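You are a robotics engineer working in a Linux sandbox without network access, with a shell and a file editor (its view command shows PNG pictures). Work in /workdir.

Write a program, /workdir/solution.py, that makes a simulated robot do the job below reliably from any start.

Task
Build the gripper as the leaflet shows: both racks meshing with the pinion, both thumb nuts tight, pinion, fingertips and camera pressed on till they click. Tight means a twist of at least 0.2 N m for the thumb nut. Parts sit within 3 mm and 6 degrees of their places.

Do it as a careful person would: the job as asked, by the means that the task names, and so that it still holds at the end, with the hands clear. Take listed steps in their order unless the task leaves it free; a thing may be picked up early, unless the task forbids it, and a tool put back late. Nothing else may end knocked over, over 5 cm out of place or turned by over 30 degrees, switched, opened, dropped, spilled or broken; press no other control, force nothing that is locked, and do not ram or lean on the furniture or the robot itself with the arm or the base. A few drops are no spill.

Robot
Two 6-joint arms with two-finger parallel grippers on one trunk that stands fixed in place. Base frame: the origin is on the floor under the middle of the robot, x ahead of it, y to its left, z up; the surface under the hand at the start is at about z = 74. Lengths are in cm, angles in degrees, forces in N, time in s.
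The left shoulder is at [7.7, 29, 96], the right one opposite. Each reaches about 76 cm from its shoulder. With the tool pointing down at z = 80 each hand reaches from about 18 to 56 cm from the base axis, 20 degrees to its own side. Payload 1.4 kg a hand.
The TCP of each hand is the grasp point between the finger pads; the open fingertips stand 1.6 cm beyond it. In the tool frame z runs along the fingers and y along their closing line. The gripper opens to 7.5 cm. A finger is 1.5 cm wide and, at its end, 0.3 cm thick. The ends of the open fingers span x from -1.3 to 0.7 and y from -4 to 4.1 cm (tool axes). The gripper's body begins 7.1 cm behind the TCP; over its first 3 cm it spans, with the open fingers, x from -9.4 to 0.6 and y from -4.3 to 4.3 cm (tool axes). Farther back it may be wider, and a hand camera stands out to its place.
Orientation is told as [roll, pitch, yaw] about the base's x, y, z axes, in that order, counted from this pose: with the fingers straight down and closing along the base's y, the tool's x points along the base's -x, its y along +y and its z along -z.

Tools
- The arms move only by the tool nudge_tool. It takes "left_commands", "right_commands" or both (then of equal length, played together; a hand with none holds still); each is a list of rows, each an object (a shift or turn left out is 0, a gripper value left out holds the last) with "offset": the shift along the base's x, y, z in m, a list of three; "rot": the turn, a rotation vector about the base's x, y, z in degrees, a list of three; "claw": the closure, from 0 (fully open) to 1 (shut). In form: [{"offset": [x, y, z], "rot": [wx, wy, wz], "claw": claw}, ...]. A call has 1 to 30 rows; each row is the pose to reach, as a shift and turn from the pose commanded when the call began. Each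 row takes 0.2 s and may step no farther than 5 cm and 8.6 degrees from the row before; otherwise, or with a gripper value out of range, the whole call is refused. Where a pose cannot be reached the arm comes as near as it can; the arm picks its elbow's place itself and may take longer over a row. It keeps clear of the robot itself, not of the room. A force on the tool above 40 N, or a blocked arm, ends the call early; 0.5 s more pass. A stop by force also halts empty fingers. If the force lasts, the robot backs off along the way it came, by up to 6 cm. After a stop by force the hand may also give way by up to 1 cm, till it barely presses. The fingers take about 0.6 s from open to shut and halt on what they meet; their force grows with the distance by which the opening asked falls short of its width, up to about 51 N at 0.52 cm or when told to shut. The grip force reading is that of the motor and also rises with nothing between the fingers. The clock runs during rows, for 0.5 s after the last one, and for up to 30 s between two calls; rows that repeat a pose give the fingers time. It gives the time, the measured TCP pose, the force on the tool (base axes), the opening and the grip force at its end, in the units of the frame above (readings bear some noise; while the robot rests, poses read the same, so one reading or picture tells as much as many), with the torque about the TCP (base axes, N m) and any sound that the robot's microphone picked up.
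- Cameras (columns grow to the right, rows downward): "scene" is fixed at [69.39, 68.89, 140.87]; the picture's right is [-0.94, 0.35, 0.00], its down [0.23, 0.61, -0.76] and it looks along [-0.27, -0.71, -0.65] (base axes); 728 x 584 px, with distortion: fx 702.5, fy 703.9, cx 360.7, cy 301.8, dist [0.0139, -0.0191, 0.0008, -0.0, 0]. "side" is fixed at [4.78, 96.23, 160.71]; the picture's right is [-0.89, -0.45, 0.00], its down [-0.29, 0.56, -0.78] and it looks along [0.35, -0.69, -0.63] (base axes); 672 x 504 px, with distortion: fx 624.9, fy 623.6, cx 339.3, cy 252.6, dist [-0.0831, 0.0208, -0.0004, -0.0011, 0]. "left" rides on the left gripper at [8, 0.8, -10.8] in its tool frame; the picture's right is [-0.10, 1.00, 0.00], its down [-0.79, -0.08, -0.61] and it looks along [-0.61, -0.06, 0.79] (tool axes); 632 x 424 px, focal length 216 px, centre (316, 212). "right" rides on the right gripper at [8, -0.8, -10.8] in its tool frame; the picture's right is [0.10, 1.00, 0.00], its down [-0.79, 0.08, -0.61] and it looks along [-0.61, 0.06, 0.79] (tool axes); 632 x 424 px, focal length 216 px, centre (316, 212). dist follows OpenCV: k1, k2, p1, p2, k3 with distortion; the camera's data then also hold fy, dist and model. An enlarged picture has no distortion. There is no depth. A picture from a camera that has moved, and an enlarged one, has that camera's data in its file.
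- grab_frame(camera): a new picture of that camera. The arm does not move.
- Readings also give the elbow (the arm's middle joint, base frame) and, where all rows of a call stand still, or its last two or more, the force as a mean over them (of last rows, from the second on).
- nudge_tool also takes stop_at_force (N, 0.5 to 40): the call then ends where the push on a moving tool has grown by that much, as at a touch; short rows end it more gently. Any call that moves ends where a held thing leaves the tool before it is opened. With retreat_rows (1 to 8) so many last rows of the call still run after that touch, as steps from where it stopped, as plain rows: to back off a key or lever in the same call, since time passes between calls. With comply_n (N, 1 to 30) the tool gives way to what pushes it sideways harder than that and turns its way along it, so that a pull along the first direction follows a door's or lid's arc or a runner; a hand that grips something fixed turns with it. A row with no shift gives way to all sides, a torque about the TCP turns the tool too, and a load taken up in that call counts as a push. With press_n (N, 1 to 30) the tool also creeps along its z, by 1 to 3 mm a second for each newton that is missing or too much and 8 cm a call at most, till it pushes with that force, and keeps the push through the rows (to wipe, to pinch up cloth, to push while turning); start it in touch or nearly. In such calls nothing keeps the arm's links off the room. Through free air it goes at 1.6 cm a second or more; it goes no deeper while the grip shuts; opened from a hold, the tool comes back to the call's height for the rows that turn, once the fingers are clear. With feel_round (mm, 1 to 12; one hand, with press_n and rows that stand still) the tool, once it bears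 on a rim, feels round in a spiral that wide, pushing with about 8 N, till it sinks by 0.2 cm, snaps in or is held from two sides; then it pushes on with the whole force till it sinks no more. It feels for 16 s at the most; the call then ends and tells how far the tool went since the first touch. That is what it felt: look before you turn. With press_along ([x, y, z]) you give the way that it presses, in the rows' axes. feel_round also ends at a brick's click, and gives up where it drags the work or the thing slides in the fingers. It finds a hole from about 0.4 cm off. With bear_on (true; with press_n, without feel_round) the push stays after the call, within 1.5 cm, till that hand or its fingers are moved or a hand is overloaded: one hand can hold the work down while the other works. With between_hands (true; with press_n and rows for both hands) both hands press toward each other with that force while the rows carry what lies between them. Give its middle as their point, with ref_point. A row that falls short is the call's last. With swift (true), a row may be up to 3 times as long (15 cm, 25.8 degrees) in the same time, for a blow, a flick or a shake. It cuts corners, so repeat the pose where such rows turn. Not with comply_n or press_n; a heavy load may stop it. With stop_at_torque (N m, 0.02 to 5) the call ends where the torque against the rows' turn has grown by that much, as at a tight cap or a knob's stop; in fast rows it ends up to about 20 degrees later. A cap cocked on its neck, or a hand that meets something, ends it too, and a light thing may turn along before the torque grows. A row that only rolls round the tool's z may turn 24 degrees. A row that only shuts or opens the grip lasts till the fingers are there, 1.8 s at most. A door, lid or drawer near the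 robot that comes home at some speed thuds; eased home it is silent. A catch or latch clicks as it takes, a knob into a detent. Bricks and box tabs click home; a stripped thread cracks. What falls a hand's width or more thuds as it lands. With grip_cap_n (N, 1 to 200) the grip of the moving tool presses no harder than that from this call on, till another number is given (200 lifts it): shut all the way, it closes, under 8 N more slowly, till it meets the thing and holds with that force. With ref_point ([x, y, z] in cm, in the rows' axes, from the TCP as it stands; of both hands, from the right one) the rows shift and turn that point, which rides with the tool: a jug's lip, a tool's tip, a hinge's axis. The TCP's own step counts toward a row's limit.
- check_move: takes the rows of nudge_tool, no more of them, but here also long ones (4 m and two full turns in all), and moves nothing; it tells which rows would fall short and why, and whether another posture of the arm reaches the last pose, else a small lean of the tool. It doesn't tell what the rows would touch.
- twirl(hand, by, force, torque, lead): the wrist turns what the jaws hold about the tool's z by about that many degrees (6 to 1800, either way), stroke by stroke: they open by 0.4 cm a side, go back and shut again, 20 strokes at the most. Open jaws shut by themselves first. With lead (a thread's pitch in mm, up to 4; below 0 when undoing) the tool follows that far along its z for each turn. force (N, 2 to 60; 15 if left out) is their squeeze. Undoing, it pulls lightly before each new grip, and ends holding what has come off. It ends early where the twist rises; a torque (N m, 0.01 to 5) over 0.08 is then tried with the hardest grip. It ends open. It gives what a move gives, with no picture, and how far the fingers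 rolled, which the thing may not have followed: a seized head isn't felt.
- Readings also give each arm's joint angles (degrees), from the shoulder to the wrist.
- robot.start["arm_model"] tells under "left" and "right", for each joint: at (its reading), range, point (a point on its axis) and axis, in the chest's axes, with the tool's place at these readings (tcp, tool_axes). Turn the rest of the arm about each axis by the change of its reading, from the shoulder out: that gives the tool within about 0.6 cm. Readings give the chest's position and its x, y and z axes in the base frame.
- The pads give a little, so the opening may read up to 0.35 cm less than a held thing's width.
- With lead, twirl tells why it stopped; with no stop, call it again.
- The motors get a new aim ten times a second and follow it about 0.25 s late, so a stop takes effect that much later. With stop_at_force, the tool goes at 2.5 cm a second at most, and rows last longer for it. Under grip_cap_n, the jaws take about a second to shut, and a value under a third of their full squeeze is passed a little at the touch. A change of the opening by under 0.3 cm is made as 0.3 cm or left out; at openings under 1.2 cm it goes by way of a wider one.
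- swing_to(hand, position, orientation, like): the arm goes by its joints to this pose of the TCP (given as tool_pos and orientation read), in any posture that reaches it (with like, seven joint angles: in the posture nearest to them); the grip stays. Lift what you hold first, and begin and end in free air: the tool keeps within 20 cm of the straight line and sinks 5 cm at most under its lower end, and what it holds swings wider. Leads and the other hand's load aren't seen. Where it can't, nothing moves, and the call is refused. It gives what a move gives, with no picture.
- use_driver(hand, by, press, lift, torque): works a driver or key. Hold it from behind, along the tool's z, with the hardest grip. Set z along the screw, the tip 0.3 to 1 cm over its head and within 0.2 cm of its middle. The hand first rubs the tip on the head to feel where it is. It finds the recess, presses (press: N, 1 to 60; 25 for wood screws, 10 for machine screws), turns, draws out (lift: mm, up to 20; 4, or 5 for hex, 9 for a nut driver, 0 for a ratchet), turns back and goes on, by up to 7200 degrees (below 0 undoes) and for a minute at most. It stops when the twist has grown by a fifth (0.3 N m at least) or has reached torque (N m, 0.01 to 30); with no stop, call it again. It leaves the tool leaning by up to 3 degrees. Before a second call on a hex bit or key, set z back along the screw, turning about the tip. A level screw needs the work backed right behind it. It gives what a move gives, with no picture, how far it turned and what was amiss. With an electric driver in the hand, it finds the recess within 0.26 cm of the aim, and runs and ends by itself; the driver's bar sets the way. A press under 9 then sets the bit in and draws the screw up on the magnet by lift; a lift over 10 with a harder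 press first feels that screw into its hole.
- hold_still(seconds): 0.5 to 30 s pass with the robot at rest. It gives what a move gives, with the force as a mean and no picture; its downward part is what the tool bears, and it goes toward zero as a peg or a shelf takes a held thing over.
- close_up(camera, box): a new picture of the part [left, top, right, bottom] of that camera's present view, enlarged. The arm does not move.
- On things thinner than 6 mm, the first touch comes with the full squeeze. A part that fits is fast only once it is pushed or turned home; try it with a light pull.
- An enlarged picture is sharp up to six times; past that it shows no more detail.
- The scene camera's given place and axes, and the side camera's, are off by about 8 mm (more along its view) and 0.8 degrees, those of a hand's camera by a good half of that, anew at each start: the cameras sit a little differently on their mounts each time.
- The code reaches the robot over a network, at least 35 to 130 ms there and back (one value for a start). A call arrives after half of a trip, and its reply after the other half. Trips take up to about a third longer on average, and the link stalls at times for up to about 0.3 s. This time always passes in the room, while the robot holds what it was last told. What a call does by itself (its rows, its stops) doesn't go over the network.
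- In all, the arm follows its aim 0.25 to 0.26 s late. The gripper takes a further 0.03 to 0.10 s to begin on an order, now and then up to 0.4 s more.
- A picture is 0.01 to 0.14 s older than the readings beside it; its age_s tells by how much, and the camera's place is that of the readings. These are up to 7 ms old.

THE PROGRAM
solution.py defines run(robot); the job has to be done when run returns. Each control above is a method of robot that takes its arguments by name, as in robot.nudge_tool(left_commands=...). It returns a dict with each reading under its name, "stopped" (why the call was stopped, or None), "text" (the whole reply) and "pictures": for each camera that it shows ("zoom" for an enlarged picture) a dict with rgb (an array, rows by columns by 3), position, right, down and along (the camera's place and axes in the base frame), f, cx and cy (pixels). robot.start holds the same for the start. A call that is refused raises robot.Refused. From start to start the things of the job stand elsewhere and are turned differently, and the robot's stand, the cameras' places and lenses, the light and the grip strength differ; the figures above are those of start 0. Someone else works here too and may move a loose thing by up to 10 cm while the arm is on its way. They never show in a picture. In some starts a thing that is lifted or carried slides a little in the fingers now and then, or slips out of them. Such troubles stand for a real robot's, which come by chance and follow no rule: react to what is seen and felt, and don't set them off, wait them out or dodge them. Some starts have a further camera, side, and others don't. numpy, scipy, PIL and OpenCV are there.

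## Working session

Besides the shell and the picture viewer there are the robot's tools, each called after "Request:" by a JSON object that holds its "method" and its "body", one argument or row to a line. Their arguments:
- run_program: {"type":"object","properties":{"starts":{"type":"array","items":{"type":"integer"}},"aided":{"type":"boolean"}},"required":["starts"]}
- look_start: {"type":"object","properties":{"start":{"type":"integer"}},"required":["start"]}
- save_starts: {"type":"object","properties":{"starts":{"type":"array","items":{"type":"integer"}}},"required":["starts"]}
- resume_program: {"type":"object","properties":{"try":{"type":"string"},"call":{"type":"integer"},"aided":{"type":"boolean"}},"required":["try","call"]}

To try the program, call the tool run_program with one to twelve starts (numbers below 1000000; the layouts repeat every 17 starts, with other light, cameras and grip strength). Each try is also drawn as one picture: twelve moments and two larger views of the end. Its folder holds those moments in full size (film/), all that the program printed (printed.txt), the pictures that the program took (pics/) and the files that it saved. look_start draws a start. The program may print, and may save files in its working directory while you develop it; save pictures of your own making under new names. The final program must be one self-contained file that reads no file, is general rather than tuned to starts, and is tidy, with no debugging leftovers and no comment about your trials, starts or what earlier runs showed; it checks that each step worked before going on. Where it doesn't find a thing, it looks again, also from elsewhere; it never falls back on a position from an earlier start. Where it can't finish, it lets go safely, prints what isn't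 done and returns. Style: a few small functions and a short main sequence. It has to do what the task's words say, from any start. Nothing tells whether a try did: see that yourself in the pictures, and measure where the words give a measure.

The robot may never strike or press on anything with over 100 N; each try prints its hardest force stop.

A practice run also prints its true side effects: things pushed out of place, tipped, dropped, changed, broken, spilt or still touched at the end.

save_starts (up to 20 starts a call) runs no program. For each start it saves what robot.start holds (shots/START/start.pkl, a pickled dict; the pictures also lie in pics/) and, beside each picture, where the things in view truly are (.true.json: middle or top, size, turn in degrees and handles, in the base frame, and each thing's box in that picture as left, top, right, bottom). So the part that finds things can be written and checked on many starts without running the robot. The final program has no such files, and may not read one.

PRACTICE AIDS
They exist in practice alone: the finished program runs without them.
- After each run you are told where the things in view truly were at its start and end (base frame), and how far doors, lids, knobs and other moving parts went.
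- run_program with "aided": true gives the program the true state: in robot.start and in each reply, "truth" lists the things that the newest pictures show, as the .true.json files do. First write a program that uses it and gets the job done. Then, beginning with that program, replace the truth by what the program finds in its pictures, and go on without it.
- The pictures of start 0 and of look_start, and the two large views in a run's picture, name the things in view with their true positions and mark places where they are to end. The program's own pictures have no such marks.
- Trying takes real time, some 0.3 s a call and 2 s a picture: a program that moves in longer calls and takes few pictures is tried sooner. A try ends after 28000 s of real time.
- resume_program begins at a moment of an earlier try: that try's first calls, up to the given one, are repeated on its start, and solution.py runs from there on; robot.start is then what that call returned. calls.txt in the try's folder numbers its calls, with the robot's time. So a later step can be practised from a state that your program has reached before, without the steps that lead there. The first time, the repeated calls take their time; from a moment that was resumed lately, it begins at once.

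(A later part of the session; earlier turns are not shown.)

```bash
cd /workdir && cat src/c_arm.py src/d_world.py
```

```text
# ---------------------------------------------------------------- the arms

JOINTS = [0, 1, 3, 4, 5, 6]
DOWN = spin(180, Y)
FRICTION = np.array([0.3, 1.2, 0.7, 0.6, 0.72, 0.65]) * DEG
LEAST_STEP = np.array([0.25, 0.65, 0.35, 0.45, 0.22, 0.3]) * DEG
KICK, KICK_YIELD = np.array([0.5, 2.8, 1.2, 1.05, 0.7, 0.7]) * DEG, np.array([0.35, 0.5, 0.35, 0.4, 0.33, 0.33])
STIFFNESS = np.array([80, 80, 80, 40, 10, 10]) * 100.0
LOWEST = np.array([-90, -90, 25, -90, 15, -180]) * DEG
OPEN = 7.5


def tool_pose(at, yaw=0, lean=0):
    """Fingers down at this point; the hand then leans toward its camera's side by `lean` degrees."""
    return pose(at) @ spin(yaw) @ spin(-lean, Y) @ DOWN


class Arm:
    """One arm with its hand and camera. Joint angles are the motors' readings; poses are true ones."""

    def __init__(self, robot, side):
        self.robot, self.side = robot, side
        model, chest = robot.start["arm_model"][side], np.round(robot.start["chest position"], 1)
        self.home, self.limits = np.radians(model["at"])[JOINTS], np.radians(model["range"])[JOINTS]
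        self.pivots, self.axes = np.array(model["point"])[JOINTS] + chest, unit(np.array(model["axis"])[JOINTS])
        self.home_tool = pose(model["tcp"] + chest, Rotation.from_matrix(np.array(model["tool_axes"]).T).as_matrix())
        self.bias, self.sounds, self.held, self.adrift = np.zeros(6), "", None, False
        self.read(robot.start)
        self.lens = Picture(robot.start["pictures"][side])
        self.mount = inv(self.chain(self.q)[0]) @ self.lens.camera
        self.aim, self.opening = self.chain(self.q)[0], OPEN

    def chain(self, q):
        """The tool's pose, its Jacobian and the joints' places for these angles of the links."""
        T, axes, pivots = np.eye(4), [], []
        for axis, pivot, angle in zip(self.axes, self.pivots, q - self.home):
            axes.append(T[:3, :3] @ axis)
            pivots.append(apply(T, pivot))
            R = cv2.Rodrigues(axis * angle)[0]
            T = T @ pose(pivot - R @ pivot, R)
        T = T @ self.home_tool
        return T, np.c_[np.cross(axes, T[:3, 3] - pivots), axes].T, np.array(pivots)

    def tool(self, q=None):
        return self.chain((self.q if q is None else q) + self.bias)[0]

    def jacobian(self, q=None):
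        return self.chain((self.q if q is None else q) + self.bias)[1]

    def angles(self, T):
        """Joint angles for a stack of tool poses, in closed form; nan where the arm is too short."""
        (a0, n, _, _, a4, a5), (p0, p1, p2, p3, p4, p5) = self.axes, self.pivots
        wrist0 = p4 + a4 * ((p5 - p4) @ a4)
        R = T[..., :3, :3] @ self.home_tool[:3, :3].T
        wrist = R @ (wrist0 - self.home_tool[:3, 3]) + T[..., :3, 3]
        d0 = angle_about(a0, wrist0 - p0, wrist - p0)
        roll_axis = turned(a0, -d0, R @ a5)
        yaw_axis = unit(np.cross(n, roll_axis)) * np.sign(np.cross(n, a5) @ a4)
        pitch = angle_about(n, a4, yaw_axis)
        d4 = angle_about(a4, a5, turned(n, -pitch, roll_axis))
        d5 = -angle_about(a5, a4, (turned(a0, d0, yaw_axis)[..., None, :] @ R)[..., 0, :])
        reach = p0 + turned(a0, -d0, wrist - p0) - turned(n, pitch, wrist0 - p3) - p1
        upper, fore = p2 - p1, p3 - p2
        cosine = ((reach ** 2).sum(-1) - upper @ upper - fore @ fore) / 2 / np.sqrt((upper @ upper) * (fore @ fore))
        d2 = np.arccos(np.where(np.abs(cosine) < 1, cosine, np.nan)) - angle_about(n, upper, fore)
        d1 = angle_about(n, upper + turned(n, d2, fore), reach)
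        q = self.home + np.stack([d0, d1, d2, pitch - d1 - d2, d4, d5], -1) - self.bias
        return (q + np.pi) % (2 * np.pi) - np.pi

    def room(self, q):
        """The least angle that the joints have left before their ends, in degrees."""
        low = np.maximum(self.limits[:, 0], LOWEST)
        return np.nan_to_num(np.minimum(q - low, self.limits[:, 1] - q).min(-1) / DEG, nan=-99)

    def solve(self, T):
        q = self.angles(T)
        if self.room(q) < -3:
            raise Trouble(f"the {self.side} arm cannot reach")
        F, J, _ = self.chain(q + self.bias)
        return (q + np.linalg.solve(J, error(F, T))).clip(*(self.limits + [0.3 * DEG, -0.3 * DEG]).T)

    def lifted(self, q, height):
        """A posture near q with the tool at least this high, as far as the arm's length allows."""
        goal, weights = self.tool(q), np.array([1, 1, 3, 6, 6, 6])
        if goal[2, 3] > height - 0.1:
            return q
        goal[2, 3] = height
        for _ in range(6):
            T, J, _ = self.chain(q + self.bias)
            q = q + np.linalg.lstsq(np.vstack([J * weights[:, None], 6 * np.eye(6)]),
                                    np.r_[error(T, goal) * weights, np.zeros(6)], rcond=None)[0]
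            q = q.clip(np.maximum(self.limits[:, 0] + DEG, LOWEST), self.limits[:, 1] - DEG)
        return q

    def above(self, T, height):
        """The pose this high over T, or as near to that as the arm's length allows."""
        return self.tool(self.lifted(self.solve(T), T[2, 3] + height))

    def read(self, reply):
        """Takes the readings over; the tool's pose makes the coarsely given joint angles finer."""
        q = np.radians(reply[self.side + "_joint angles"])[JOINTS]
        turn = Rotation.from_euler("xyz", reply[self.side + "_orientation"], degrees=True).as_matrix()
        self.reading = pose(reply[self.side + "_tool_pos"], turn) @ DOWN
        F, J, _ = self.chain(q)
        weights = np.array([0.1, 0.1, 0.1, 1, 1, 1])
        self.q = q + np.linalg.lstsq(np.vstack([J * weights[:, None], np.eye(6)]),
                                     np.r_[error(F, self.reading) * weights, np.zeros(6)], rcond=None)[0]
        self.gap, self.reply = reply[self.side + "_finger_gap"], reply
        self.sounds += str(reply.get("heard", ""))

    def rows(self, path, pace=1.0):
        """The motors' aims along a path of joint angles, with as many in between as the step limits ask."""
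        aims, last = [], self.aim
        for q in path:
            step = error(last, self.chain(q)[0])
            n = int(max(np.linalg.norm(step[:3]) / 4.5, np.linalg.norm(step[3:]) / (8 * DEG)) / pace) + 1
            aims += [pose(last[:3, 3] + step[:3] * k / n, pose(turn=step[3:] * k / n)[:3, :3] @ last[:3, :3])
                     for k in range(1, n + 1)]
            last = aims[-1]
        return aims

    def commands(self, aims):
        steps = [error(self.aim, aim) for aim in aims]
        return {self.side + "_commands": [dict(offset=(s[:3] / 100).tolist(), rot=(s[3:] / DEG).tolist(),
                                               claw=float(np.clip(1 - self.opening / OPEN, 0, 1))) for s in steps]}

    def play(self, path, pace=1.0, **options):
        aims = self.rows(path, pace)
        for k in range(0, len(aims), 30):
            reply = self.robot.nudge_tool(**self.commands(aims[k:k + 30]), **options)
            self.aim = aims[k:k + 30][-1]
            self.read(reply)
            if reply["stopped"] or "out of reach" in reply["text"]:
                self.anchor()
                raise Trouble(f"the {self.side} arm was stopped: {reply['stopped'] or 'out of reach'}")

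    def rest(self):
        """Takes the strain off the joints."""
        self.play([self.q])

    def anchor(self):
        """Makes the motors' aim known again, in free air."""
        angles = Rotation.from_matrix((self.reading @ DOWN)[:3, :3]).as_euler("xyz", degrees=True)
        self.aim = self.reading
        try:
            self.read(self.robot.swing_to(hand=self.side, position=self.aim[:3, 3].tolist(), orientation=angles.tolist()))
            self.adrift = False
        except self.robot.Refused:
            self.adrift = True

    def open_to(self, gap, **options):
        self.opening = min(gap, OPEN)
        self.play([self.q] * 2, **options)

    def follow(self, path, pace=1.0, **options):
        """Goes along a path of joint angles, leading each joint by the lag that its friction causes."""
        path = np.array([self.q, *path])
        moves = np.diff(path, axis=0)
        total = np.abs(moves).sum(0)
        lead = FRICTION * np.clip(moves / (np.abs(moves).max(0) * 0.15 + 1e-9), -1, 1) * np.clip(total / (0.3 * DEG), 0, 1)
        self.play([path[0] + lead[0], *(path[1:] + lead), path[-1] + lead[-1], path[-1]], pace, **options)

    def round_about(self, start, point, degrees, step, sink=0.0):
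        """The joints' path that turns the hand from pose `start` about the upright line through a point."""
        return [self.solve(pose(point - sink * s * Z) @ spin(degrees * s) @ pose(-point) @ start)
                for s in np.linspace(0, 1, int(abs(degrees) / step) + 2)]

    def line(self, T, step=1.5):
        """Moves the tool straight to T."""
        start = self.tool()
        way = error(start, T)
        n = int(max(np.linalg.norm(way[:3]) / step, np.linalg.norm(way[3:]) / (6 * DEG))) + 1
        self.follow([self.solve(pose(start[:3, 3] + way[:3] * k / n, pose(turn=way[3:] * k / n)[:3, :3] @ start[:3, :3]))
                     for k in range(1, n + 1)])

    def rise(self, height):
        """Lifts the tool straight up, as far as the arm's length allows."""
        self.follow([self.lifted(self.q, self.tool()[2, 3] + up) for up in np.linspace(0, height, int(height / 1.2) + 2)[1:]])

    def settle(self, T, tolerance=(0.15, 0.15, 0.12)):
        """Works off what friction has left of the way to T, with the outer joints alone as it gets less."""
        for tries in range(5):
            miss = error(self.tool(), T)
            if np.all(np.abs(miss[:3]) < tolerance) and np.linalg.norm(miss[3:]) < 1.5 * DEG:
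                return
            weights = np.array([1, 1, 1, 8, 8, 8])
            J, free = self.jacobian() * weights[:, None], np.ones(6, bool)
            while free.any():
                step = np.zeros(6)
                step[free] = np.linalg.lstsq(J[:, free], miss * weights, rcond=None)[0]
                share = np.where(free, np.abs(step) / LEAST_STEP, 9)
                if share.min() > 0.75:
                    break
                free[share.argmin()] = False
            step = np.sign(step) * np.maximum(np.abs(step), LEAST_STEP) * free
            self.play([self.q + step + np.sign(step) * FRICTION] * 3 + [self.q + step])

    def pulse(self, step):
        """Turns joints by less than their friction lets them follow, with one short kick."""
        kick = np.sign(step) * (KICK + np.abs(step) / KICK_YIELD)
        self.play([self.q + np.where(np.abs(step) > 0.03 * DEG, kick, 0), self.q + step])

    def miss(self, part, target, lever):
        """The joints' step that brings the held part to the target, by the shoulder (joint 1) and the wrist.

        Also gives how far beside it and how tilted the part would end by the shoulder's share alone;
        its turn about the upright counts with this lever.
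        """
        at = self.tool() @ part
        J = self.jacobian()
        J[:3] += np.cross(J[3:].T, at[:3, 3] - self.tool()[:3, 3]).T
        rows, joints = ([0, 1, 2, 5], [1, 3, 4, 5]) if lever else ([0, 1, 2], [1, 3, 4])
        step, way = np.zeros(6), error(at, target)
        if not lever:
            way[3:] = np.cross(at[:3, 2], target[:3, 2])
        step[joints] = np.linalg.solve(J[np.ix_(rows, joints)], way[rows])
        way -= J[:, 1] * step[1]
        return step, max(np.hypot(*way[:2]), abs(way[5]) * lever), np.hypot(*way[3:5])

    def trim(self, part, target, lever):
        """Sets the wrist so that the shoulder alone will bring the held part to the target."""
        for tries in range(10):
            step, beside, _ = self.miss(part, target, lever)
            if beside < 0.03 + 0.004 * tries:
                break
            step[1] = 0
            self.pulse(step.clip(-0.8 * DEG, 0.8 * DEG))
        return tries

    def dip(self, depth):
        """Lowers the tool (or raises it) with the shoulder alone, so that the other joints stay stuck."""
        step = np.eye(6)[1] * -depth / self.jacobian()[2, 1]
        lead = np.sign(step) * FRICTION * 1.15
        self.play([self.q + lead + step * s for s in (0, 0.4, 0.7, 1, 1)] + [self.q + step])

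    def load(self, q, point, force):
        """By how much the motors have to lead the joints to push straight down on a point with this force."""
        T, J, _ = self.chain(q + self.bias)
        lead = -force * (J[2] + np.cross(J[3:].T, point - T[:3, 3])[:, 2]) / STIFFNESS
        return lead + FRICTION * np.clip(lead / FRICTION, -1, 1) * [0, 1, 0.5, 0, 0, 0]

    def press(self, point, force):
        lead = self.load(self.q, point, force)
        with suppress(Trouble):
            self.play([self.q + lead * s for s in (0.2, 0.4, 0.6, 0.8, 1, 1, 1)])
        log("press", force, self.reply[self.side + "_wrist_force"], self.sounds)
        self.rest()

    def look(self, points=None, margin=0.5):
        """A picture of the hand camera: the whole view, or enlarged round these points."""
        self.lens.camera = self.tool() @ self.mount
        if points is None:
            data = self.robot.grab_frame(camera=self.side)["pictures"][self.side]
        else:
            uv, size = self.lens.pixels(points), self.lens.size
            depth = max(apply(inv(self.lens.camera), points)[:, 2].mean(), 5)
            half = size / 2 * np.clip(((np.ptp(uv, axis=0) + 2 * margin * self.lens.f / depth) / size).max(), 1 / 6, 0.99)
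            middle = ((uv.min(0) + uv.max(0)) / 2).clip(half, size - half)
            box = np.r_[middle - half, middle + half].round().astype(int).tolist()
            data = self.robot.close_up(camera=self.side, box=box)["pictures"]["zoom"]
        picture = Picture(data, self.lens.camera)
        picture.blockers = [(jaws_shape(self.gap), self.tool(), 0.04)]
        return picture

    def find_mount(self):
        """Finds from its view of the open fingers how the camera sits on the hand."""
        picture = self.look(apply(self.tool(), np.array([[0, -5.5, 1.5], [0, 5.5, 1.5], [0, -5.5, -3.5], [0, 5.5, -3.5]])), 1)
        picture.blockers, jaws = [], [(jaws_shape(self.gap), np.eye(4))]
        T = picture.slide(jaws, self.tool(), 1.3)[0]
        T, score = fit([picture], jaws, T, [0.5] * 3 + [0.007] * 3, 16, prior=self.tool())
        if score > 0.5:
            self.mount = inv(T) @ picture.camera
        return score > 0.5
# ---------------------------------------------------------------- what stands on the table

CELL = 0.5
GRID = np.stack(np.meshgrid(np.arange(0, 100, CELL), np.arange(-80, 80, CELL), [TABLE], indexing="ij"), -1)[:, :, 0]


@cache
def hand_points(gap):
    """Points on the hand, its camera and its wrist in the tool frame, and the room that each needs."""
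    points = []
    for z in (1.55, 1.0, 0.4, -0.3, -1.2, -2.2, -3.2, -4.3, -5.6, -7.1):
        back = np.interp(z, (-5.6, -4.3, -1.2, 1.55), (-9.4, -4.33, -2.57, -0.6))
        thick = np.interp(z, (-5.6, -4.3, -1.2, 1.55), (2.6, 2.0, 0.76, 0.28))
        for x, k in product(np.linspace(back, 0.66, int((0.66 - back) / (0.75 - 0.1 * z)) + 2), (1, -1)):
            points += [(x, k * (gap / 2 + t), z) for t in (0, thick)]
    points += product(np.linspace(-9.4, 0.6, 8), np.linspace(-4.6, 4.6, 7), (-7.1, -10))
    points += [(-4.4 + x, y, z) for z in range(-9, -25, -2) for x, y in ring(3.1 if z > -16 else 4.8, 12)]
    down, along = np.array([-0.79, 0, -0.61]), np.array([-0.61, 0, 0.79])
    points += [[8, y, -10.8] + a * down + b * along for y, a, b in product((-2, -0.7, 0.7, 2), (-1.2, 0, 1.2), (0, -2.3))]
    points += [(x, 0, -12) for x in range(1, 8)]
    points = np.array(points)
    return points, np.clip(0.07 * (1.55 - points[:, 2]), 0, 0.6)


def off_board(points):
    """How far these points are from the board that carries the arms."""
    outside = np.stack([points[..., 0] - 14.3, np.abs(points[..., 2] - 82.5) - 2.5])
    return np.linalg.norm(outside.clip(0), axis=0) + outside.max(0).clip(max=0)


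def leeway(arm, q, points):
    """How far these points of the hand keep from where the robot, going by its motors, would stop the arm."""
    return off_board(apply(arm.chain(q)[0], points)).min() - 2.1


def bulk(arm, q):
    """Points that stand for the hand and the arm, each with how thick it is there."""
    T, _, joints = arm.chain(q + arm.bias)
    hand, limbs = apply(T, hand_points(arm.gap)[0][::4]), np.linspace(joints[1:3], joints[2:4], 7).reshape(-1, 3)
    return np.vstack([hand, limbs]), np.r_[np.full(len(hand), 0.5), np.full(len(limbs), 4.5)]


def apart(one, other):
    return (cdist(one[0], other[0]) - one[1][:, None] - other[1]).min()


class Thing:
    """A part or a stand with its pose; a held part has its pose in the tool frame, and the width that is held."""

    def __init__(self, name, T, shape=None, width=None):
        self.name, self.T, self.shape, self.width = name, T, shape or SHAPES[name], width

    @property
    def middle(self):
        return apply(self.T, self.shape.middle)

    @property
    def top(self):
        return apply(self.T, self.shape.vertices)[:, 2].max()


class Table:
    """The loose parts, the body with the parts built in so far, and whatever else is in the way."""

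    def __init__(self, arms):
        self.arms, self.loose, self.stands, self.tours = arms, [], [], 0
        self.lost, self.trying, self.shunned = None, None, []  # a lost part's last place; (arm, tool pose) tried and failed
        self.body, self.built, self.helper = None, [("body", np.eye(4))], None
        self.mat, self.heights = np.ones(GRID.shape[:2], np.uint8), np.zeros(GRID.shape[:2])

    def things(self, but=None):
        built = [Thing(name, self.body @ at) for name, at in self.built] if self.body is not None else []
        return [thing for thing in self.loose + self.stands + built if thing is not but]

    def add(self, thing):
        thing.T = raised(thing.T, max(TABLE - apply(thing.T, thing.shape.vertices)[:, 2].min(), 0))
        self.loose.append(thing)
        if thing.name in STANDS and thing.T[2, 2] > 0.9 and thing.T[2, 3] > TABLE + 0.7:
            self.stands.append(Thing("stand", thing.T, STANDS[thing.name][1]))

    def blockers(self, point, but=None):
        """The things that may hide something near the point."""
        return [(thing.shape, thing.T, 0.1) for thing in self.things(but)
                if np.linalg.norm(thing.middle - point) < 16 and thing not in self.stands]

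    def assembly(self):
        return [(SHAPES[name], at) for name, at in self.built]

    def seat(self):
        """Where the next part of the leaflet goes, in the base frame."""
        name, parent, at = STEPS[len(self.built) - 1]
        if name == "rack":
            at = at @ pose(PITCH_RADIUS * rotvec(self.built[2][1])[2] * X)
        return self.body @ self.built[parent][1] @ at

    def mate(self):
        """Which of the built-in parts the next one has to suit."""
        name, parent, _ = STEPS[len(self.built) - 1]
        return 2 if name == "rack" else parent

    def cell(self, points):
        index = np.round((points[..., :2] - GRID[0, 0, :2]) / CELL).astype(int).clip(0, np.array(self.mat.shape) - 1)
        return index[..., 0], index[..., 1]

    def votes(self, pictures, things=()):
        """For each cell, the share of the pictures that show neither the mat there nor one of these things."""
        seen, taken = 0.05, 0.0
        for picture in pictures:
            known = picture.silhouette([*picture.blockers, *((thing.shape, thing.T) for thing in things)])
            clear = 1 - cv2.dilate(known, np.ones((9, 9)))
            weight = (np.linalg.norm(GRID - picture.camera[:3, 3], axis=-1) / 35).clip(1) ** -4
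            seen += weight * picture.on_grid(clear, GRID + 0.8 * Z)
            taken += weight * picture.on_grid(clear & cv2.dilate(1 - picture.mat(), np.ones((3, 3))), GRID + 0.8 * Z)
        return taken / seen, seen > 0.1

    def chart(self, pictures):
        """Maps the mat; what stands beyond it, like the leaflet, is taken to rise steeply from its edge."""
        share, seen = self.votes(pictures)
        near, sure = (cv2.morphologyEx(((share > least) | ~seen).astype(np.uint8), cv2.MORPH_OPEN, np.ones((21, 21)))
                      for least in (0.25, 0.5))
        self.mat = 1 - cv2.dilate(near, np.ones((5, 5)))
        self.heights = (2.5 * CELL * cv2.distanceTransform(sure, cv2.DIST_L2, 3)).clip(0, 25) * (GRID[..., 0] > 48)

    def clearance(self, points, room, things):
        """How much more than the room they need the points keep from the table and from these things."""
        least = (points[:, 2] - room - TABLE - self.heights[self.cell(points)]).min() + 0.1
        for thing in things:
            near = np.linalg.norm(points - thing.middle, axis=1) < thing.shape.radius + 3
            if near.any():
                least = min(least, (thing.shape.distance(apply(inv(thing.T), points[near])) - room[near]).min())
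        return least

    def other(self, arm):
        return self.arms[arm is self.arms[0]]

    def route(self, arm, T):
        """The joints' path to pose T, in an arc just high enough to clear everything; and its room to spare."""
        points, room = hand_points(max(arm.gap, arm.opening))
        if arm.held:
            load = apply(arm.held.T, arm.held.shape.cloud())
            points, room = np.vstack([points, load]), np.r_[room, np.zeros(len(load))]
        things, goal, other, ways = self.things(), arm.solve(T), bulk(self.other(arm), self.other(arm).q), []

        def spare(q):
            return np.array([self.clearance(apply(arm.tool(q), points), room, things) - 2.2,
                             leeway(arm, q, points) - 1.5, apart(bulk(arm, q), other) - 4.5])
        first, last = ((spare(q) - 0.3).clip(max=0) for q in (arm.q, goal))
        excused = first, np.minimum(first, last) * [0, 1, 1], last
        for height in min(arm.tool()[2, 3], T[2, 3]) + np.array([0, 2, 4, 7, 10, 14, 18, 22]):
            corners = [arm.q, arm.lifted(arm.q, height), arm.lifted(goal, height), goal]
            path = [(a + (b - a) * s, less) for a, b, less in zip(corners, corners[1:], excused) if np.any(a != b)
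                    for s in np.linspace(0, 1, int((np.abs(b - a) * [1.5, 1.5, 1, 1, 1, 0.6]).max() / (4.5 * DEG)) + 2)[1:]]
            ways.append(([q for q, _ in path] or [goal], min(((spare(q) - less).min() for q, less in path), default=1)))
            if ways[-1][1] > 0:
                break
        return max(ways, key=lambda way: way[1])

    def travel(self, arm, T):
        path, spare = self.route(arm, T)
        log("travel", arm.side, spare) if spare <= 0 else None
        arm.follow(path)
        if arm.adrift:
            arm.anchor()

    def make_way(self, worker=None):
        """Sends every arm but the worker to its own side, clear of the work."""
        order, self.helper = sorted(self.arms, key=lambda arm: arm is not self.helper), None
        for arm in order:
            side = 1 if arm.side == "left" else -1
            away = tool_pose([20, side * 54, TABLE + 24], side * 60, 10)
            if arm is not worker and np.linalg.norm(arm.tool()[:3, 3] - away[:3, 3]) > 8:
                self.travel(arm, away)
```

```bash
cd /workdir && cat src/e_find.py
```

```text
# ---------------------------------------------------------------- finding things

LAID_OUT = dict(tip=spin(90, Y), camera=spin(90, X))
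OVERVIEWS = dict(left=[(29, 22, -12), (44, 22, 12), (44, 46, 12), (29, 46, -12)],
                 right=[(29, -2, -12), (44, -2, 12), (44, -26, 12), (29, -26, -12)])


def measure(arm, shapes, T, spread, slide=0.0, blockers=()):
    """Looks closely at a group of shapes that should be near pose T; gives its pose and a score."""
    picture = arm.look(np.vstack([apply(T @ at, shape.vertices) for shape, at in shapes]), 0.5 + slide)
    start = picture.slide(shapes, T, slide, blockers, level_=True)[0] if slide else T
    return fit([picture], shapes, start, spread, 12 if spread[0] < 1 else 24, blockers, axes=np.eye(4))


def calibration_views(table, arm, point, count):
    """Arm postures, as unlike each other as can be, from which the camera sees the point well."""
    random, found, (points, room) = np.random.default_rng(0), [], hand_points(OPEN)
    for _ in range(2500):
        at = [*point[:2], TABLE] + random.uniform([-22, -18, 14], [6, 18, 22])
        T = tool_pose(at, random.uniform(-130, 130), random.uniform(-25, 35))
        seen = apply(inv(T @ arm.mount), point)
        if abs(seen[0]) < 0.6 * seen[2] and -0.55 * seen[2] < seen[1] < -0.05 * seen[2] and np.linalg.norm(seen) < 38:
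            q = arm.angles(T)
            if arm.room(q) > 10 and 45 * DEG < q[2] < 130 * DEG and leeway(arm, q, points) > 3 and table.clearance(apply(T, points), room, []) > 7:
                found.append(q)
    chosen = sorted(found, key=lambda q: np.abs(q - arm.q).sum())[:1]
    while 0 < len(chosen) < count:
        chosen.append(max(found, key=lambda q: np.linalg.norm((chosen - q) * [2, 2, 2, 1.5, 1.5, 0.7], axis=1).min()))
    return chosen[:1] + sorted(chosen[1:], key=lambda q: q[5])


def adjust(arms, sightings, mark):
    """Fits the joints' offsets and the mark's place to sightings: (arm, angles, the mark's pose in the camera)."""
    def placed(x):
        return pose([*x[12:14], 0]) @ mark @ spin(x[14])

    def misfit(x):
        bias, place = dict(zip(arms, x[:12].reshape(2, 6))), placed(x)
        misses = [change(place, arm.chain(q + bias[arm])[0] @ arm.mount @ seen) / np.repeat([0.12, 0.3 * DEG], 3)
                  for arm, q, seen in sightings]
        return np.concatenate([*misses, x[:12] / (2 * DEG), x[12:] / 10])
    x = least_squares(misfit, np.r_[arms[0].bias, arms[1].bias, 0, 0, 0], loss="soft_l1", x_scale="jac").x
    arms[0].bias, arms[1].bias = x[:6], x[6:12]
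    return placed(x)


def calibrate(table, cover):
    """Finds each arm's joint offsets by looking at the cover plate from several postures."""
    sightings = []
    for arm in table.arms[::-1]:
        table.make_way(arm)
        seen = 0
        for q in calibration_views(table, arm, cover.middle, 8):
            table.travel(arm, arm.tool(q))
            T, score = measure(arm, alone("cover"), cover.T, [2, 2, 2, 0.06, 0.06, 0.1], 4 if seen < 3 else 1.5)
            log("calibrate", arm.side, score, error(cover.T, T))
            if score > 0.5:
                seen += 1
                sightings.append((arm, arm.q, inv(arm.lens.camera) @ T))
                cover.T = adjust(table.arms, sightings, cover.T)
        if seen < 3:
            raise Trouble(f"the {arm.side} hand's camera does not make out the cover plate")


def spot_cover(pictures):
    """The cover plate, as the best match among the orange patches that have the mat round them."""
    found = []
    for picture in pictures:
        against_red, against_blue = picture.hues()
        orange = ((against_red < -0.35) & (against_blue > 0.1)).astype(np.uint8)
        for outline in cv2.findContours(orange, cv2.RETR_EXTERNAL, cv2.CHAIN_APPROX_SIMPLE)[0]:
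            flat = picture.on_plane(outline[:, 0], TABLE + 2)[:, :2].astype(np.float32)
            if 50 < cv2.contourArea(flat) < 130:
                found += recognise(picture, np.array([*cv2.minAreaRect(flat)[0], TABLE]), ["cover"], [], loose=1.5)[:1]
    if not found:
        raise Trouble("the cover plate is not to be seen")
    return max(found, key=lambda guess: guess[0])[1]


def same_way(name, A, B, within=0.2):
    """Whether a part looks about the same in these two orientations."""
    return np.abs(A[:3, :3] @ twins(name)[:, :3, :3] - B[:3, :3]).max((1, 2)).min() < within


@cache
def sides(name):
    """The orientations in which a part can rest on the table, the upright one first."""
    shape, found = SHAPES[name], [np.eye(4)]
    centre = np.average([solid.mean(0) for solid in shape.solids], 0, [ConvexHull(solid).volume for solid in shape.solids])
    planes = ConvexHull(shape.vertices).equations
    for down, offset in zip(planes[:, :3], planes[:, 3]):
        foot = centre - down * (centre @ down + offset)
        others = planes[planes[:, :3] @ down < 0.999]
        stable = (others[:, :3] @ foot + others[:, 3]).max() < -0.02
        known = any((twins(name)[:, :3, :3] @ -side[2, :3] @ down).max() > 0.97 for side in found)
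        if stable and not known and not (name in ("spacer", "bearing") and down[2] > 0.9):
            found.append(pose(turn=Rotation.align_vectors([-Z], [down])[0].as_matrix()))
    return found


@cache
def orientations(name, fallen):
    found = []
    for side, yaw in product(sides(name) if fallen else [LAID_OUT.get(name, np.eye(4))], range(0, 360, 15)):
        if not any(same_way(name, spin(yaw) @ side, other, 0.1) for other in found):
            found.append(spin(yaw) @ side)
    return found


def recognise(picture, point, names, blockers, fallen=False, loose=0.4):
    """Tries these parts on what stands out from the mat near the point; gives (evidence, thing), the best first."""
    scale = 4 if picture.f > 400 else 2
    standing = cv2.resize(1 - 2 * picture.mat().astype(np.float32), picture.size // scale, interpolation=cv2.INTER_AREA)
    standing *= 1 - picture.silhouette([*picture.blockers, *blockers], scale)
    rough, found = [], []
    for name in names:
        ways = [(R, *STANDS[name]) for R in orientations(name, False) if name in STANDS]
        ways += [(R, 0) for R in orientations(name, fallen) if fallen or not ways]
        for R, height, *stand in ways:
            shapes = [SHAPES[name], *stand]
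            rough.append((*picture.cut_out(shapes, raised(laid(name, R, point[:2]), height), standing, 3), name, shapes))
    rough.sort(key=lambda guess: -guess[1])
    for k, (T, match, name, shapes) in enumerate(rough):
        if match > 0.5 * rough[0][1] and sum(guess[2] == name for guess in rough[:k]) < (14 if name == "tip" else 6) * (1 + 2 * fallen):
            middle, tilt = apply(T, shapes[0].middle), 0.1 if fallen else 0.05 * loose
            starts = [pose(middle) @ spin(turn) @ pose(-middle) @ T for turn in ((-5, 0, 5) if shapes[0].radius > 3 else (0,))]
            T = max((picture.slide(alone(name), start, 1.2, blockers, True) for start in starts), key=lambda slid: slid[1])[0]
            T, score = fit([picture], alone(name), T, [0.5, 0.5, loose, tilt, tilt, 0.2], 12, blockers, axes=np.eye(4))
            if score > 0.3:
                match = max(picture.cut_out(shapes, T, standing, 0)[1], 0)
                found.append((picture.evidence(shapes[0], T, blockers) * match, Thing(name, T)))
    return sorted(found, key=lambda guess: -guess[0])


def viewpoint(table, point, used):
    """An arm and a pose for a close look at the point, from another side than along the used rays."""
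    options, (points, room) = [], hand_points(OPEN)
    views = list(product(range(-150, 151, 25), (28, 40, 52), (12, 25), (28, 35, 44)))
    rays = np.array([apply(spin(yaw) @ spin(-tilt, Y), -Z) for yaw, tilt, _, _ in views])
    tools = np.array([tool_pose(point - ray * distance, yaw, tilt - off) @ pose([-8, 0, 10.8])
                      for ray, (yaw, tilt, off, distance) in zip(rays, views)])
    for arm in table.arms:
        q = arm.angles(tools)
        cost = [distance / 12 + abs(tilt - 40) / 30 for _, tilt, _, distance in views] + 0.3 * np.abs(q - arm.q).sum(1)
        cost += sum(6 * (rays @ ray - 0.4).clip(0) for ray in used)
        usable = (arm.room(q) > 6) & (q[:, 2] < 135 * DEG) & (tools[:, 2, 3] > TABLE + 12)
        options += [(cost[k], arm, tools[k], rays[k]) for k in np.flatnonzero(usable)]
    for _, arm, T, ray in sorted(options, key=lambda option: option[0]):
        sight = point - ray * np.arange(3, 20.0)[:, None]
        if (leeway(arm, arm.angles(T), points) > 2 and table.clearance(apply(T, points), room, table.things()) > 3
                and table.clearance(sight, np.zeros(len(sight)), table.things()) > 0.7 and off_board(sight).min() > 1.3):
            return arm, T, ray
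    return None, None, None


def identify(table, point, size, names, fallen=False):
    """Looks at what stands near the point, from further sides while in doubt; gives the part or None."""
    rays, tally = [], []
    for look in range(3):
        arm, T, ray = viewpoint(table, point, rays)
        if arm is None:
            break
        rays.append(ray)
        table.make_way(arm)
        table.travel(arm, T)
        picture = arm.look(point + size * np.array([X, -X, Y, -Y, 0.8 * Z]), 1.5)
        found = recognise(picture, point, names, table.blockers(point), fallen)
        log("identify", point.round(1), size, [(thing.name, round(float(evidence), 1)) for evidence, thing in found[:2]])
        found = [(evidence, thing) for evidence, thing in found if evidence > 1.15 * thing.shape.radius
                 and all(other.shape.distance(apply(inv(other.T), thing.middle)) > 0.3 for other in table.loose)]
        if not found:
            if look:
                break
            continue
        point, counted = found[0][1].middle, []
        for evidence, thing in found:
            if np.linalg.norm(thing.middle - point) < 1.5:
                entry = next((e for e in tally if e[1].name == thing.name and same_way(thing.name, e[1].T, thing.T)), None)
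                if entry is None:
                    tally.append(entry := [0, thing])
                if not any(entry is other for other in counted):
                    entry[:] = entry[0] + evidence, thing
                    counted.append(entry)
        tally.sort(key=lambda entry: -entry[0])
        if tally[0][0] - (tally[1][0] if tally[1:] else 0) > 1.5:
            break
    return tally[0][1] if tally else None


def unknown_spots(table, pictures, least):
    """Where on the mat at least this share of the pictures shows something unknown: the middles and sizes."""
    share = table.votes(pictures, table.things())[0] * table.mat * (GRID[..., 0] < 73) * (np.abs(GRID[..., 1]) < 68)
    count, labels = cv2.connectedComponents((share > least).astype(np.uint8))
    spots = []
    for patch in (GRID[labels == k] + 0.8 * Z for k in range(1, count)):
        patch = patch[np.linalg.norm(patch - patch[(cdist(patch, patch) < 4).sum(1).argmax()], axis=1) < 8.5]
        if len(patch) > 2:
            spots.append((patch.mean(0), np.linalg.norm(patch - patch.mean(0), axis=1).max() + 1.5))
    return spots


def missing(table):
    wanted = Counter(["body"] * (table.body is None) + [step[0] for step in STEPS[len(table.built) - 1:]])
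    return list(wanted - Counter(thing.name for thing in table.loose))


def explore(table, pictures, near=None):
    """Identifies the unknown spots of these pictures, until no part is missing or no spot is left.

    With `near`, the spots closest to that point come first, and a part may lie on any side.
    """
    tried, here, shares, fallen = [], pictures[-1].camera[:3, 3], [0.68, 0.45, 0.28], near is not None

    def turn(spot):
        return np.linalg.norm(spot[0] - near) if fallen else np.linalg.norm((spot[0] - here) * [0.5, 1, 0]) + 2 * spot[0][1]
    while missing(table) and shares and len(tried) < (8 if fallen else 40):
        spots = [(point, size) for point, size in unknown_spots(table, pictures, shares[0])
                 if all(np.linalg.norm(point - other) > 1.5 for other in tried)]
        if not spots:
            shares.pop(0)
            continue
        here, size = min(spots, key=turn)
        thing = identify(table, here, min(size, 9), missing(table) if fallen else list(SHAPES), fallen)
        if thing is None or np.linalg.norm(thing.middle - here) < 1.5 + thing.shape.radius / 2:
            tried.append(here)
        if thing:
            table.add(thing)


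def overview(table):
    """Whole pictures of the table from above, each with the arm and its joint angles; each tour looks from elsewhere."""
    views, yaw = [], (0, 15, -15)[table.tours % 3]
    table.tours += 1
    for arm in table.arms:
        table.make_way(arm)
        for x, y, lean in OVERVIEWS[arm.side]:
            table.travel(arm, tool_pose([x, y, TABLE + 20], yaw, lean))
            views.append((arm, arm.q, arm.look()))
    return views


def survey(table):
    """Calibrates the arms and finds all parts."""
    table.loose, table.stands = [], []
    if not all(arm.find_mount() or arm.find_mount() for arm in table.arms):
        raise Trouble("a hand's camera does not make out the fingers")
    views = overview(table)
    pictures = [picture for _, _, picture in views]
    table.chart(pictures)
    cover = spot_cover(pictures)
    cover.T = raised(level(cover.T), TABLE + STANDS["cover"][0] - cover.T[2, 3])
    calibrate(table, cover)
    table.add(cover)
    for arm, q, picture in views:
        picture.camera, picture.blockers = arm.tool(q) @ arm.mount, [(jaws_shape(OPEN), arm.tool(q), 0.04)]
    table.chart(pictures)
    explore(table, pictures)


def search(table, afresh):
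    """Looks for the missing parts: from two sides round the place where one got lost, then all over the table."""
    near, pictures, rays = np.array([38, 0, TABLE]) if table.lost is None else np.r_[table.lost[:2], TABLE + 1], [], []
    for _ in range(2 if missing(table) and not afresh else 0):
        arm, T, ray = viewpoint(table, near, rays)
        if arm:
            table.make_way(arm)
            table.travel(arm, T)
            pictures.append(arm.look())
            rays.append(ray)
    if pictures:
        explore(table, pictures, near)
    if missing(table):
        explore(table, [picture for _, _, picture in overview(table)], near)


# ---------------------------------------------------------------- watching the work

# How far a built-in part may shift and turn in its seat.
PLAY = dict(servo=[0.04, 0.04, 0.01, 0.003, 0.003, 0.01], pinion=[0.04, 0.04, 0.01, 0.003, 0.003, 0.06],
            rack=[0.15, 0.03, 0.01, 0.005, 0.002, 0.005], finger=[0.1, 0.05, 0.01, 0.006, 0.006, 0.03])


def holding(arm):
    return arm.held is not None and -0.5 < arm.gap - arm.held.width < 0.3


def carried(arm):
    return [(arm.held.shape, arm.tool() @ arm.held.T, 0.08)] if arm.held else []


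def check_hold(arm, others=(), blockers=()):
    """Measures how the held part sits in the fingers, where it may have slid; other pictures tell its depth."""
    held, shapes, tool = arm.held, alone(arm.held.name), arm.tool()
    if not holding(arm):
        raise Trouble(f"the {held.name} is not in the hand")
    pictures = [arm.look(apply(tool @ held.T, held.shape.vertices), 0.8), *others]
    ray = unit((tool @ held.T - pictures[0].camera)[:3, 3])

    def best(starts, spread):
        return max((fit(pictures, shapes, start, spread, 12, blockers, axes=tool) for start in starts), key=lambda found: found[1])
    T, score = best([pose(ray * depth) @ tool @ held.T for depth in (0, -0.22, 0.22)[:1 + 2 * len(others)]], [0.15] * 3 + [0.03] * 3)
    first = score  # dev
    if score < 0.5:
        slid = best([pictures[0].slide(shapes, tool @ pose(Z) @ spin(turn, Y) @ pose(-Z) @ held.T, 1.3, blockers)[0]
                     for turn in (0, -8, 8, -16, 16, -28, 28)], [0.3, 0.15, 0.3, 0.03, 0.1, 0.03])
        T, score = slid if slid[1] > score + 0.06 else (T, score)
    log("held", len(others), first, score, error(held.T, inv(tool) @ T), "gap", arm.gap - held.width)
    if score < 0.3:
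        raise Trouble(f"the {held.name} sits askew in the hand")
    held.T = inv(tool) @ T


def refit(table, pictures, k, spread=None, blockers=()):
    """Fits the k-th built-in part alone; gives its pose on the body, and a score."""
    name, at = table.built[k]
    others = [(shape, table.body @ T, 0.0) for i, (shape, T) in enumerate(table.assembly()) if i != k]
    T, score = fit(pictures, alone(name), table.body @ at, spread or PLAY[name], 12 if spread else 8, [*others, *blockers])
    log("refit", name, len(pictures), score, change(table.body @ at, T))
    return (inv(table.body) @ T if score > 0.35 else at), score


def find_body(table, arm, slide=0.0):
    """Measures where the assembly stands; gives the picture."""
    shapes, T, blockers = table.assembly(), table.body, carried(arm)
    picture = arm.look(np.vstack([apply(T @ at, shape.vertices) for shape, at in shapes]), 0.5 + slide)

    def fitted(T):
        return fit([picture], shapes, T, [0.5, 0.5, 0.25, 0.009, 0.009, 0.06], 16, blockers, raised(level(T), TABLE - T[2, 3]))
    T, score = fitted(picture.slide(shapes, T, slide, blockers, level_=True)[0] if slide else T)
    log("body", score, error(table.body, T))
    if score < 0.4:
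        picture = arm.look()
        slid = [picture.slide(shapes, table.body @ spin(yaw), 12, blockers, level_=True) for yaw in range(0, 360, 6)]
        T, score = max((fitted(T) for T, _ in sorted(slid, key=lambda guess: -guess[1])[:8]), key=lambda guess: guess[1])
        log("body again", score, error(table.body, T))
        table.body = T if score > 0.4 else table.body
        raise Trouble("the body is not where it was")
    table.body = T
    return picture


@cache
def side_views():
    """Tool poses that look at the origin from low down, in rows of the same direction, and their distances."""
    ways = list(product((0, -30, 30), (8, 24), (26, 33, 41)))
    tools = [[tool_pose(apply(spin(yaw) @ spin(-tilt, Y), distance * Z), yaw + pan, tilt - off) @ pose([-8, 0, 10.8])
              for pan, off, distance in ways] for yaw, tilt in product(range(0, 360, 15), (50, 60, 70))]
    return np.array(tools), np.array(ways)[:, 2]


def post_helper(table, arm, height):
    """Brings the other hand to where it best sees the depth of the held part, this high over its seat."""
    helper, held, T = table.other(arm), arm.held, raised(table.seat(), height)
    tool, middle, (points, room) = T @ inv(held.T), apply(T, held.shape.middle), hand_points(OPEN)
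    ray, lens, mate = unit(middle - (tool @ arm.mount)[:3, 3]), helper.lens, table.mate()
    blockers = [(jaws_shape(held.width), tool, 0.05), (held.shape, T, -0.03)] + [b[:2] + (-0.03,) for b in table.blockers(middle)]
    tools = pose(middle) @ side_views()[0]
    q = helper.angles(tools)
    cost = np.where((helper.room(q) > 5) & (q[..., 2] < 140 * DEG), 2 * np.log(side_views()[1]) + 0.1 * np.abs(q - helper.q).sum(-1), np.inf)
    for k in np.flatnonzero(np.isfinite(cost).any(1)):
        lens.camera = tools[k, 0] @ helper.mount
        seen, uv, normals = lens.edges(held.shape, T, blockers, 2)
        cost[k] -= np.log(1 + (((lens.pixels(seen + ray) - uv) * normals).sum(1) ** 2).sum())
        cost[k] -= 0.5 * np.log(5 + len(lens.edges(SHAPES[table.built[mate][0]], table.body @ table.built[mate][1], blockers, 2)[0]))
    worker = [bulk(arm, arm.q), bulk(arm, arm.solve(raised(tool, -height)))]
    for index in zip(*np.unravel_index(np.argsort(cost, None)[:np.isfinite(cost).sum()], cost.shape)):
        if (leeway(helper, q[index], points) > 2 and min(apart(bulk(helper, q[index]), other) for other in worker) > 8.5
                and table.clearance(apply(tools[index], points), room, table.things()) > 2.5 and table.route(helper, tools[index])[1] > 0):
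            log("helper", index[0] // 3 * 15, (50, 60, 70)[index[0] % 3], index[1], cost[index], cost.min())
            table.helper = helper
            return table.travel(helper, tools[index])
    log("helper none")


def side_picture(table, arm):
    """The helper's picture of the work as a list, with its camera placed by the assembly; empty if that fails."""
    if table.helper is None:
        return []
    shapes, blockers = table.assembly(), carried(arm)
    placed = [(shape, table.body @ at, 0) for shape, at in shapes] + blockers
    picture = table.helper.look(np.vstack([apply(T, shape.vertices) for shape, T, _ in placed]), 0.8)
    picture.blockers += [(jaws_shape(arm.gap), arm.tool(), 0.1)] + [(thing.shape, thing.T, 0.2) for thing in table.loose
                                                                    if np.linalg.norm(thing.middle - table.body[:3, 3]) < 20]
    T, score = fit([picture], shapes, picture.slide(shapes, table.body, 1.0, blockers)[0], [0.3] * 3 + [0.01] * 3, 12, blockers)
    log("side", score, error(table.body, T))
    picture.camera = table.body @ inv(T) @ picture.camera
    return [picture] if score > 0.4 else []


def sight(table, arm, slide=0.0):
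    """Measures the assembly, the held part and the part that it has to suit; gives how far it is off its seat."""
    pictures = [find_body(table, arm, slide), *side_picture(table, arm)]
    check_hold(arm, pictures[1:], [(shape, table.body @ at, 0.0) for shape, at in table.assembly()])
    k = table.mate()
    if table.built[k][0] in PLAY:
        table.built[k] = table.built[k][0], refit(table, pictures, k, None, carried(arm))[0]
    return error(table.seat(), arm.tool() @ arm.held.T)
```

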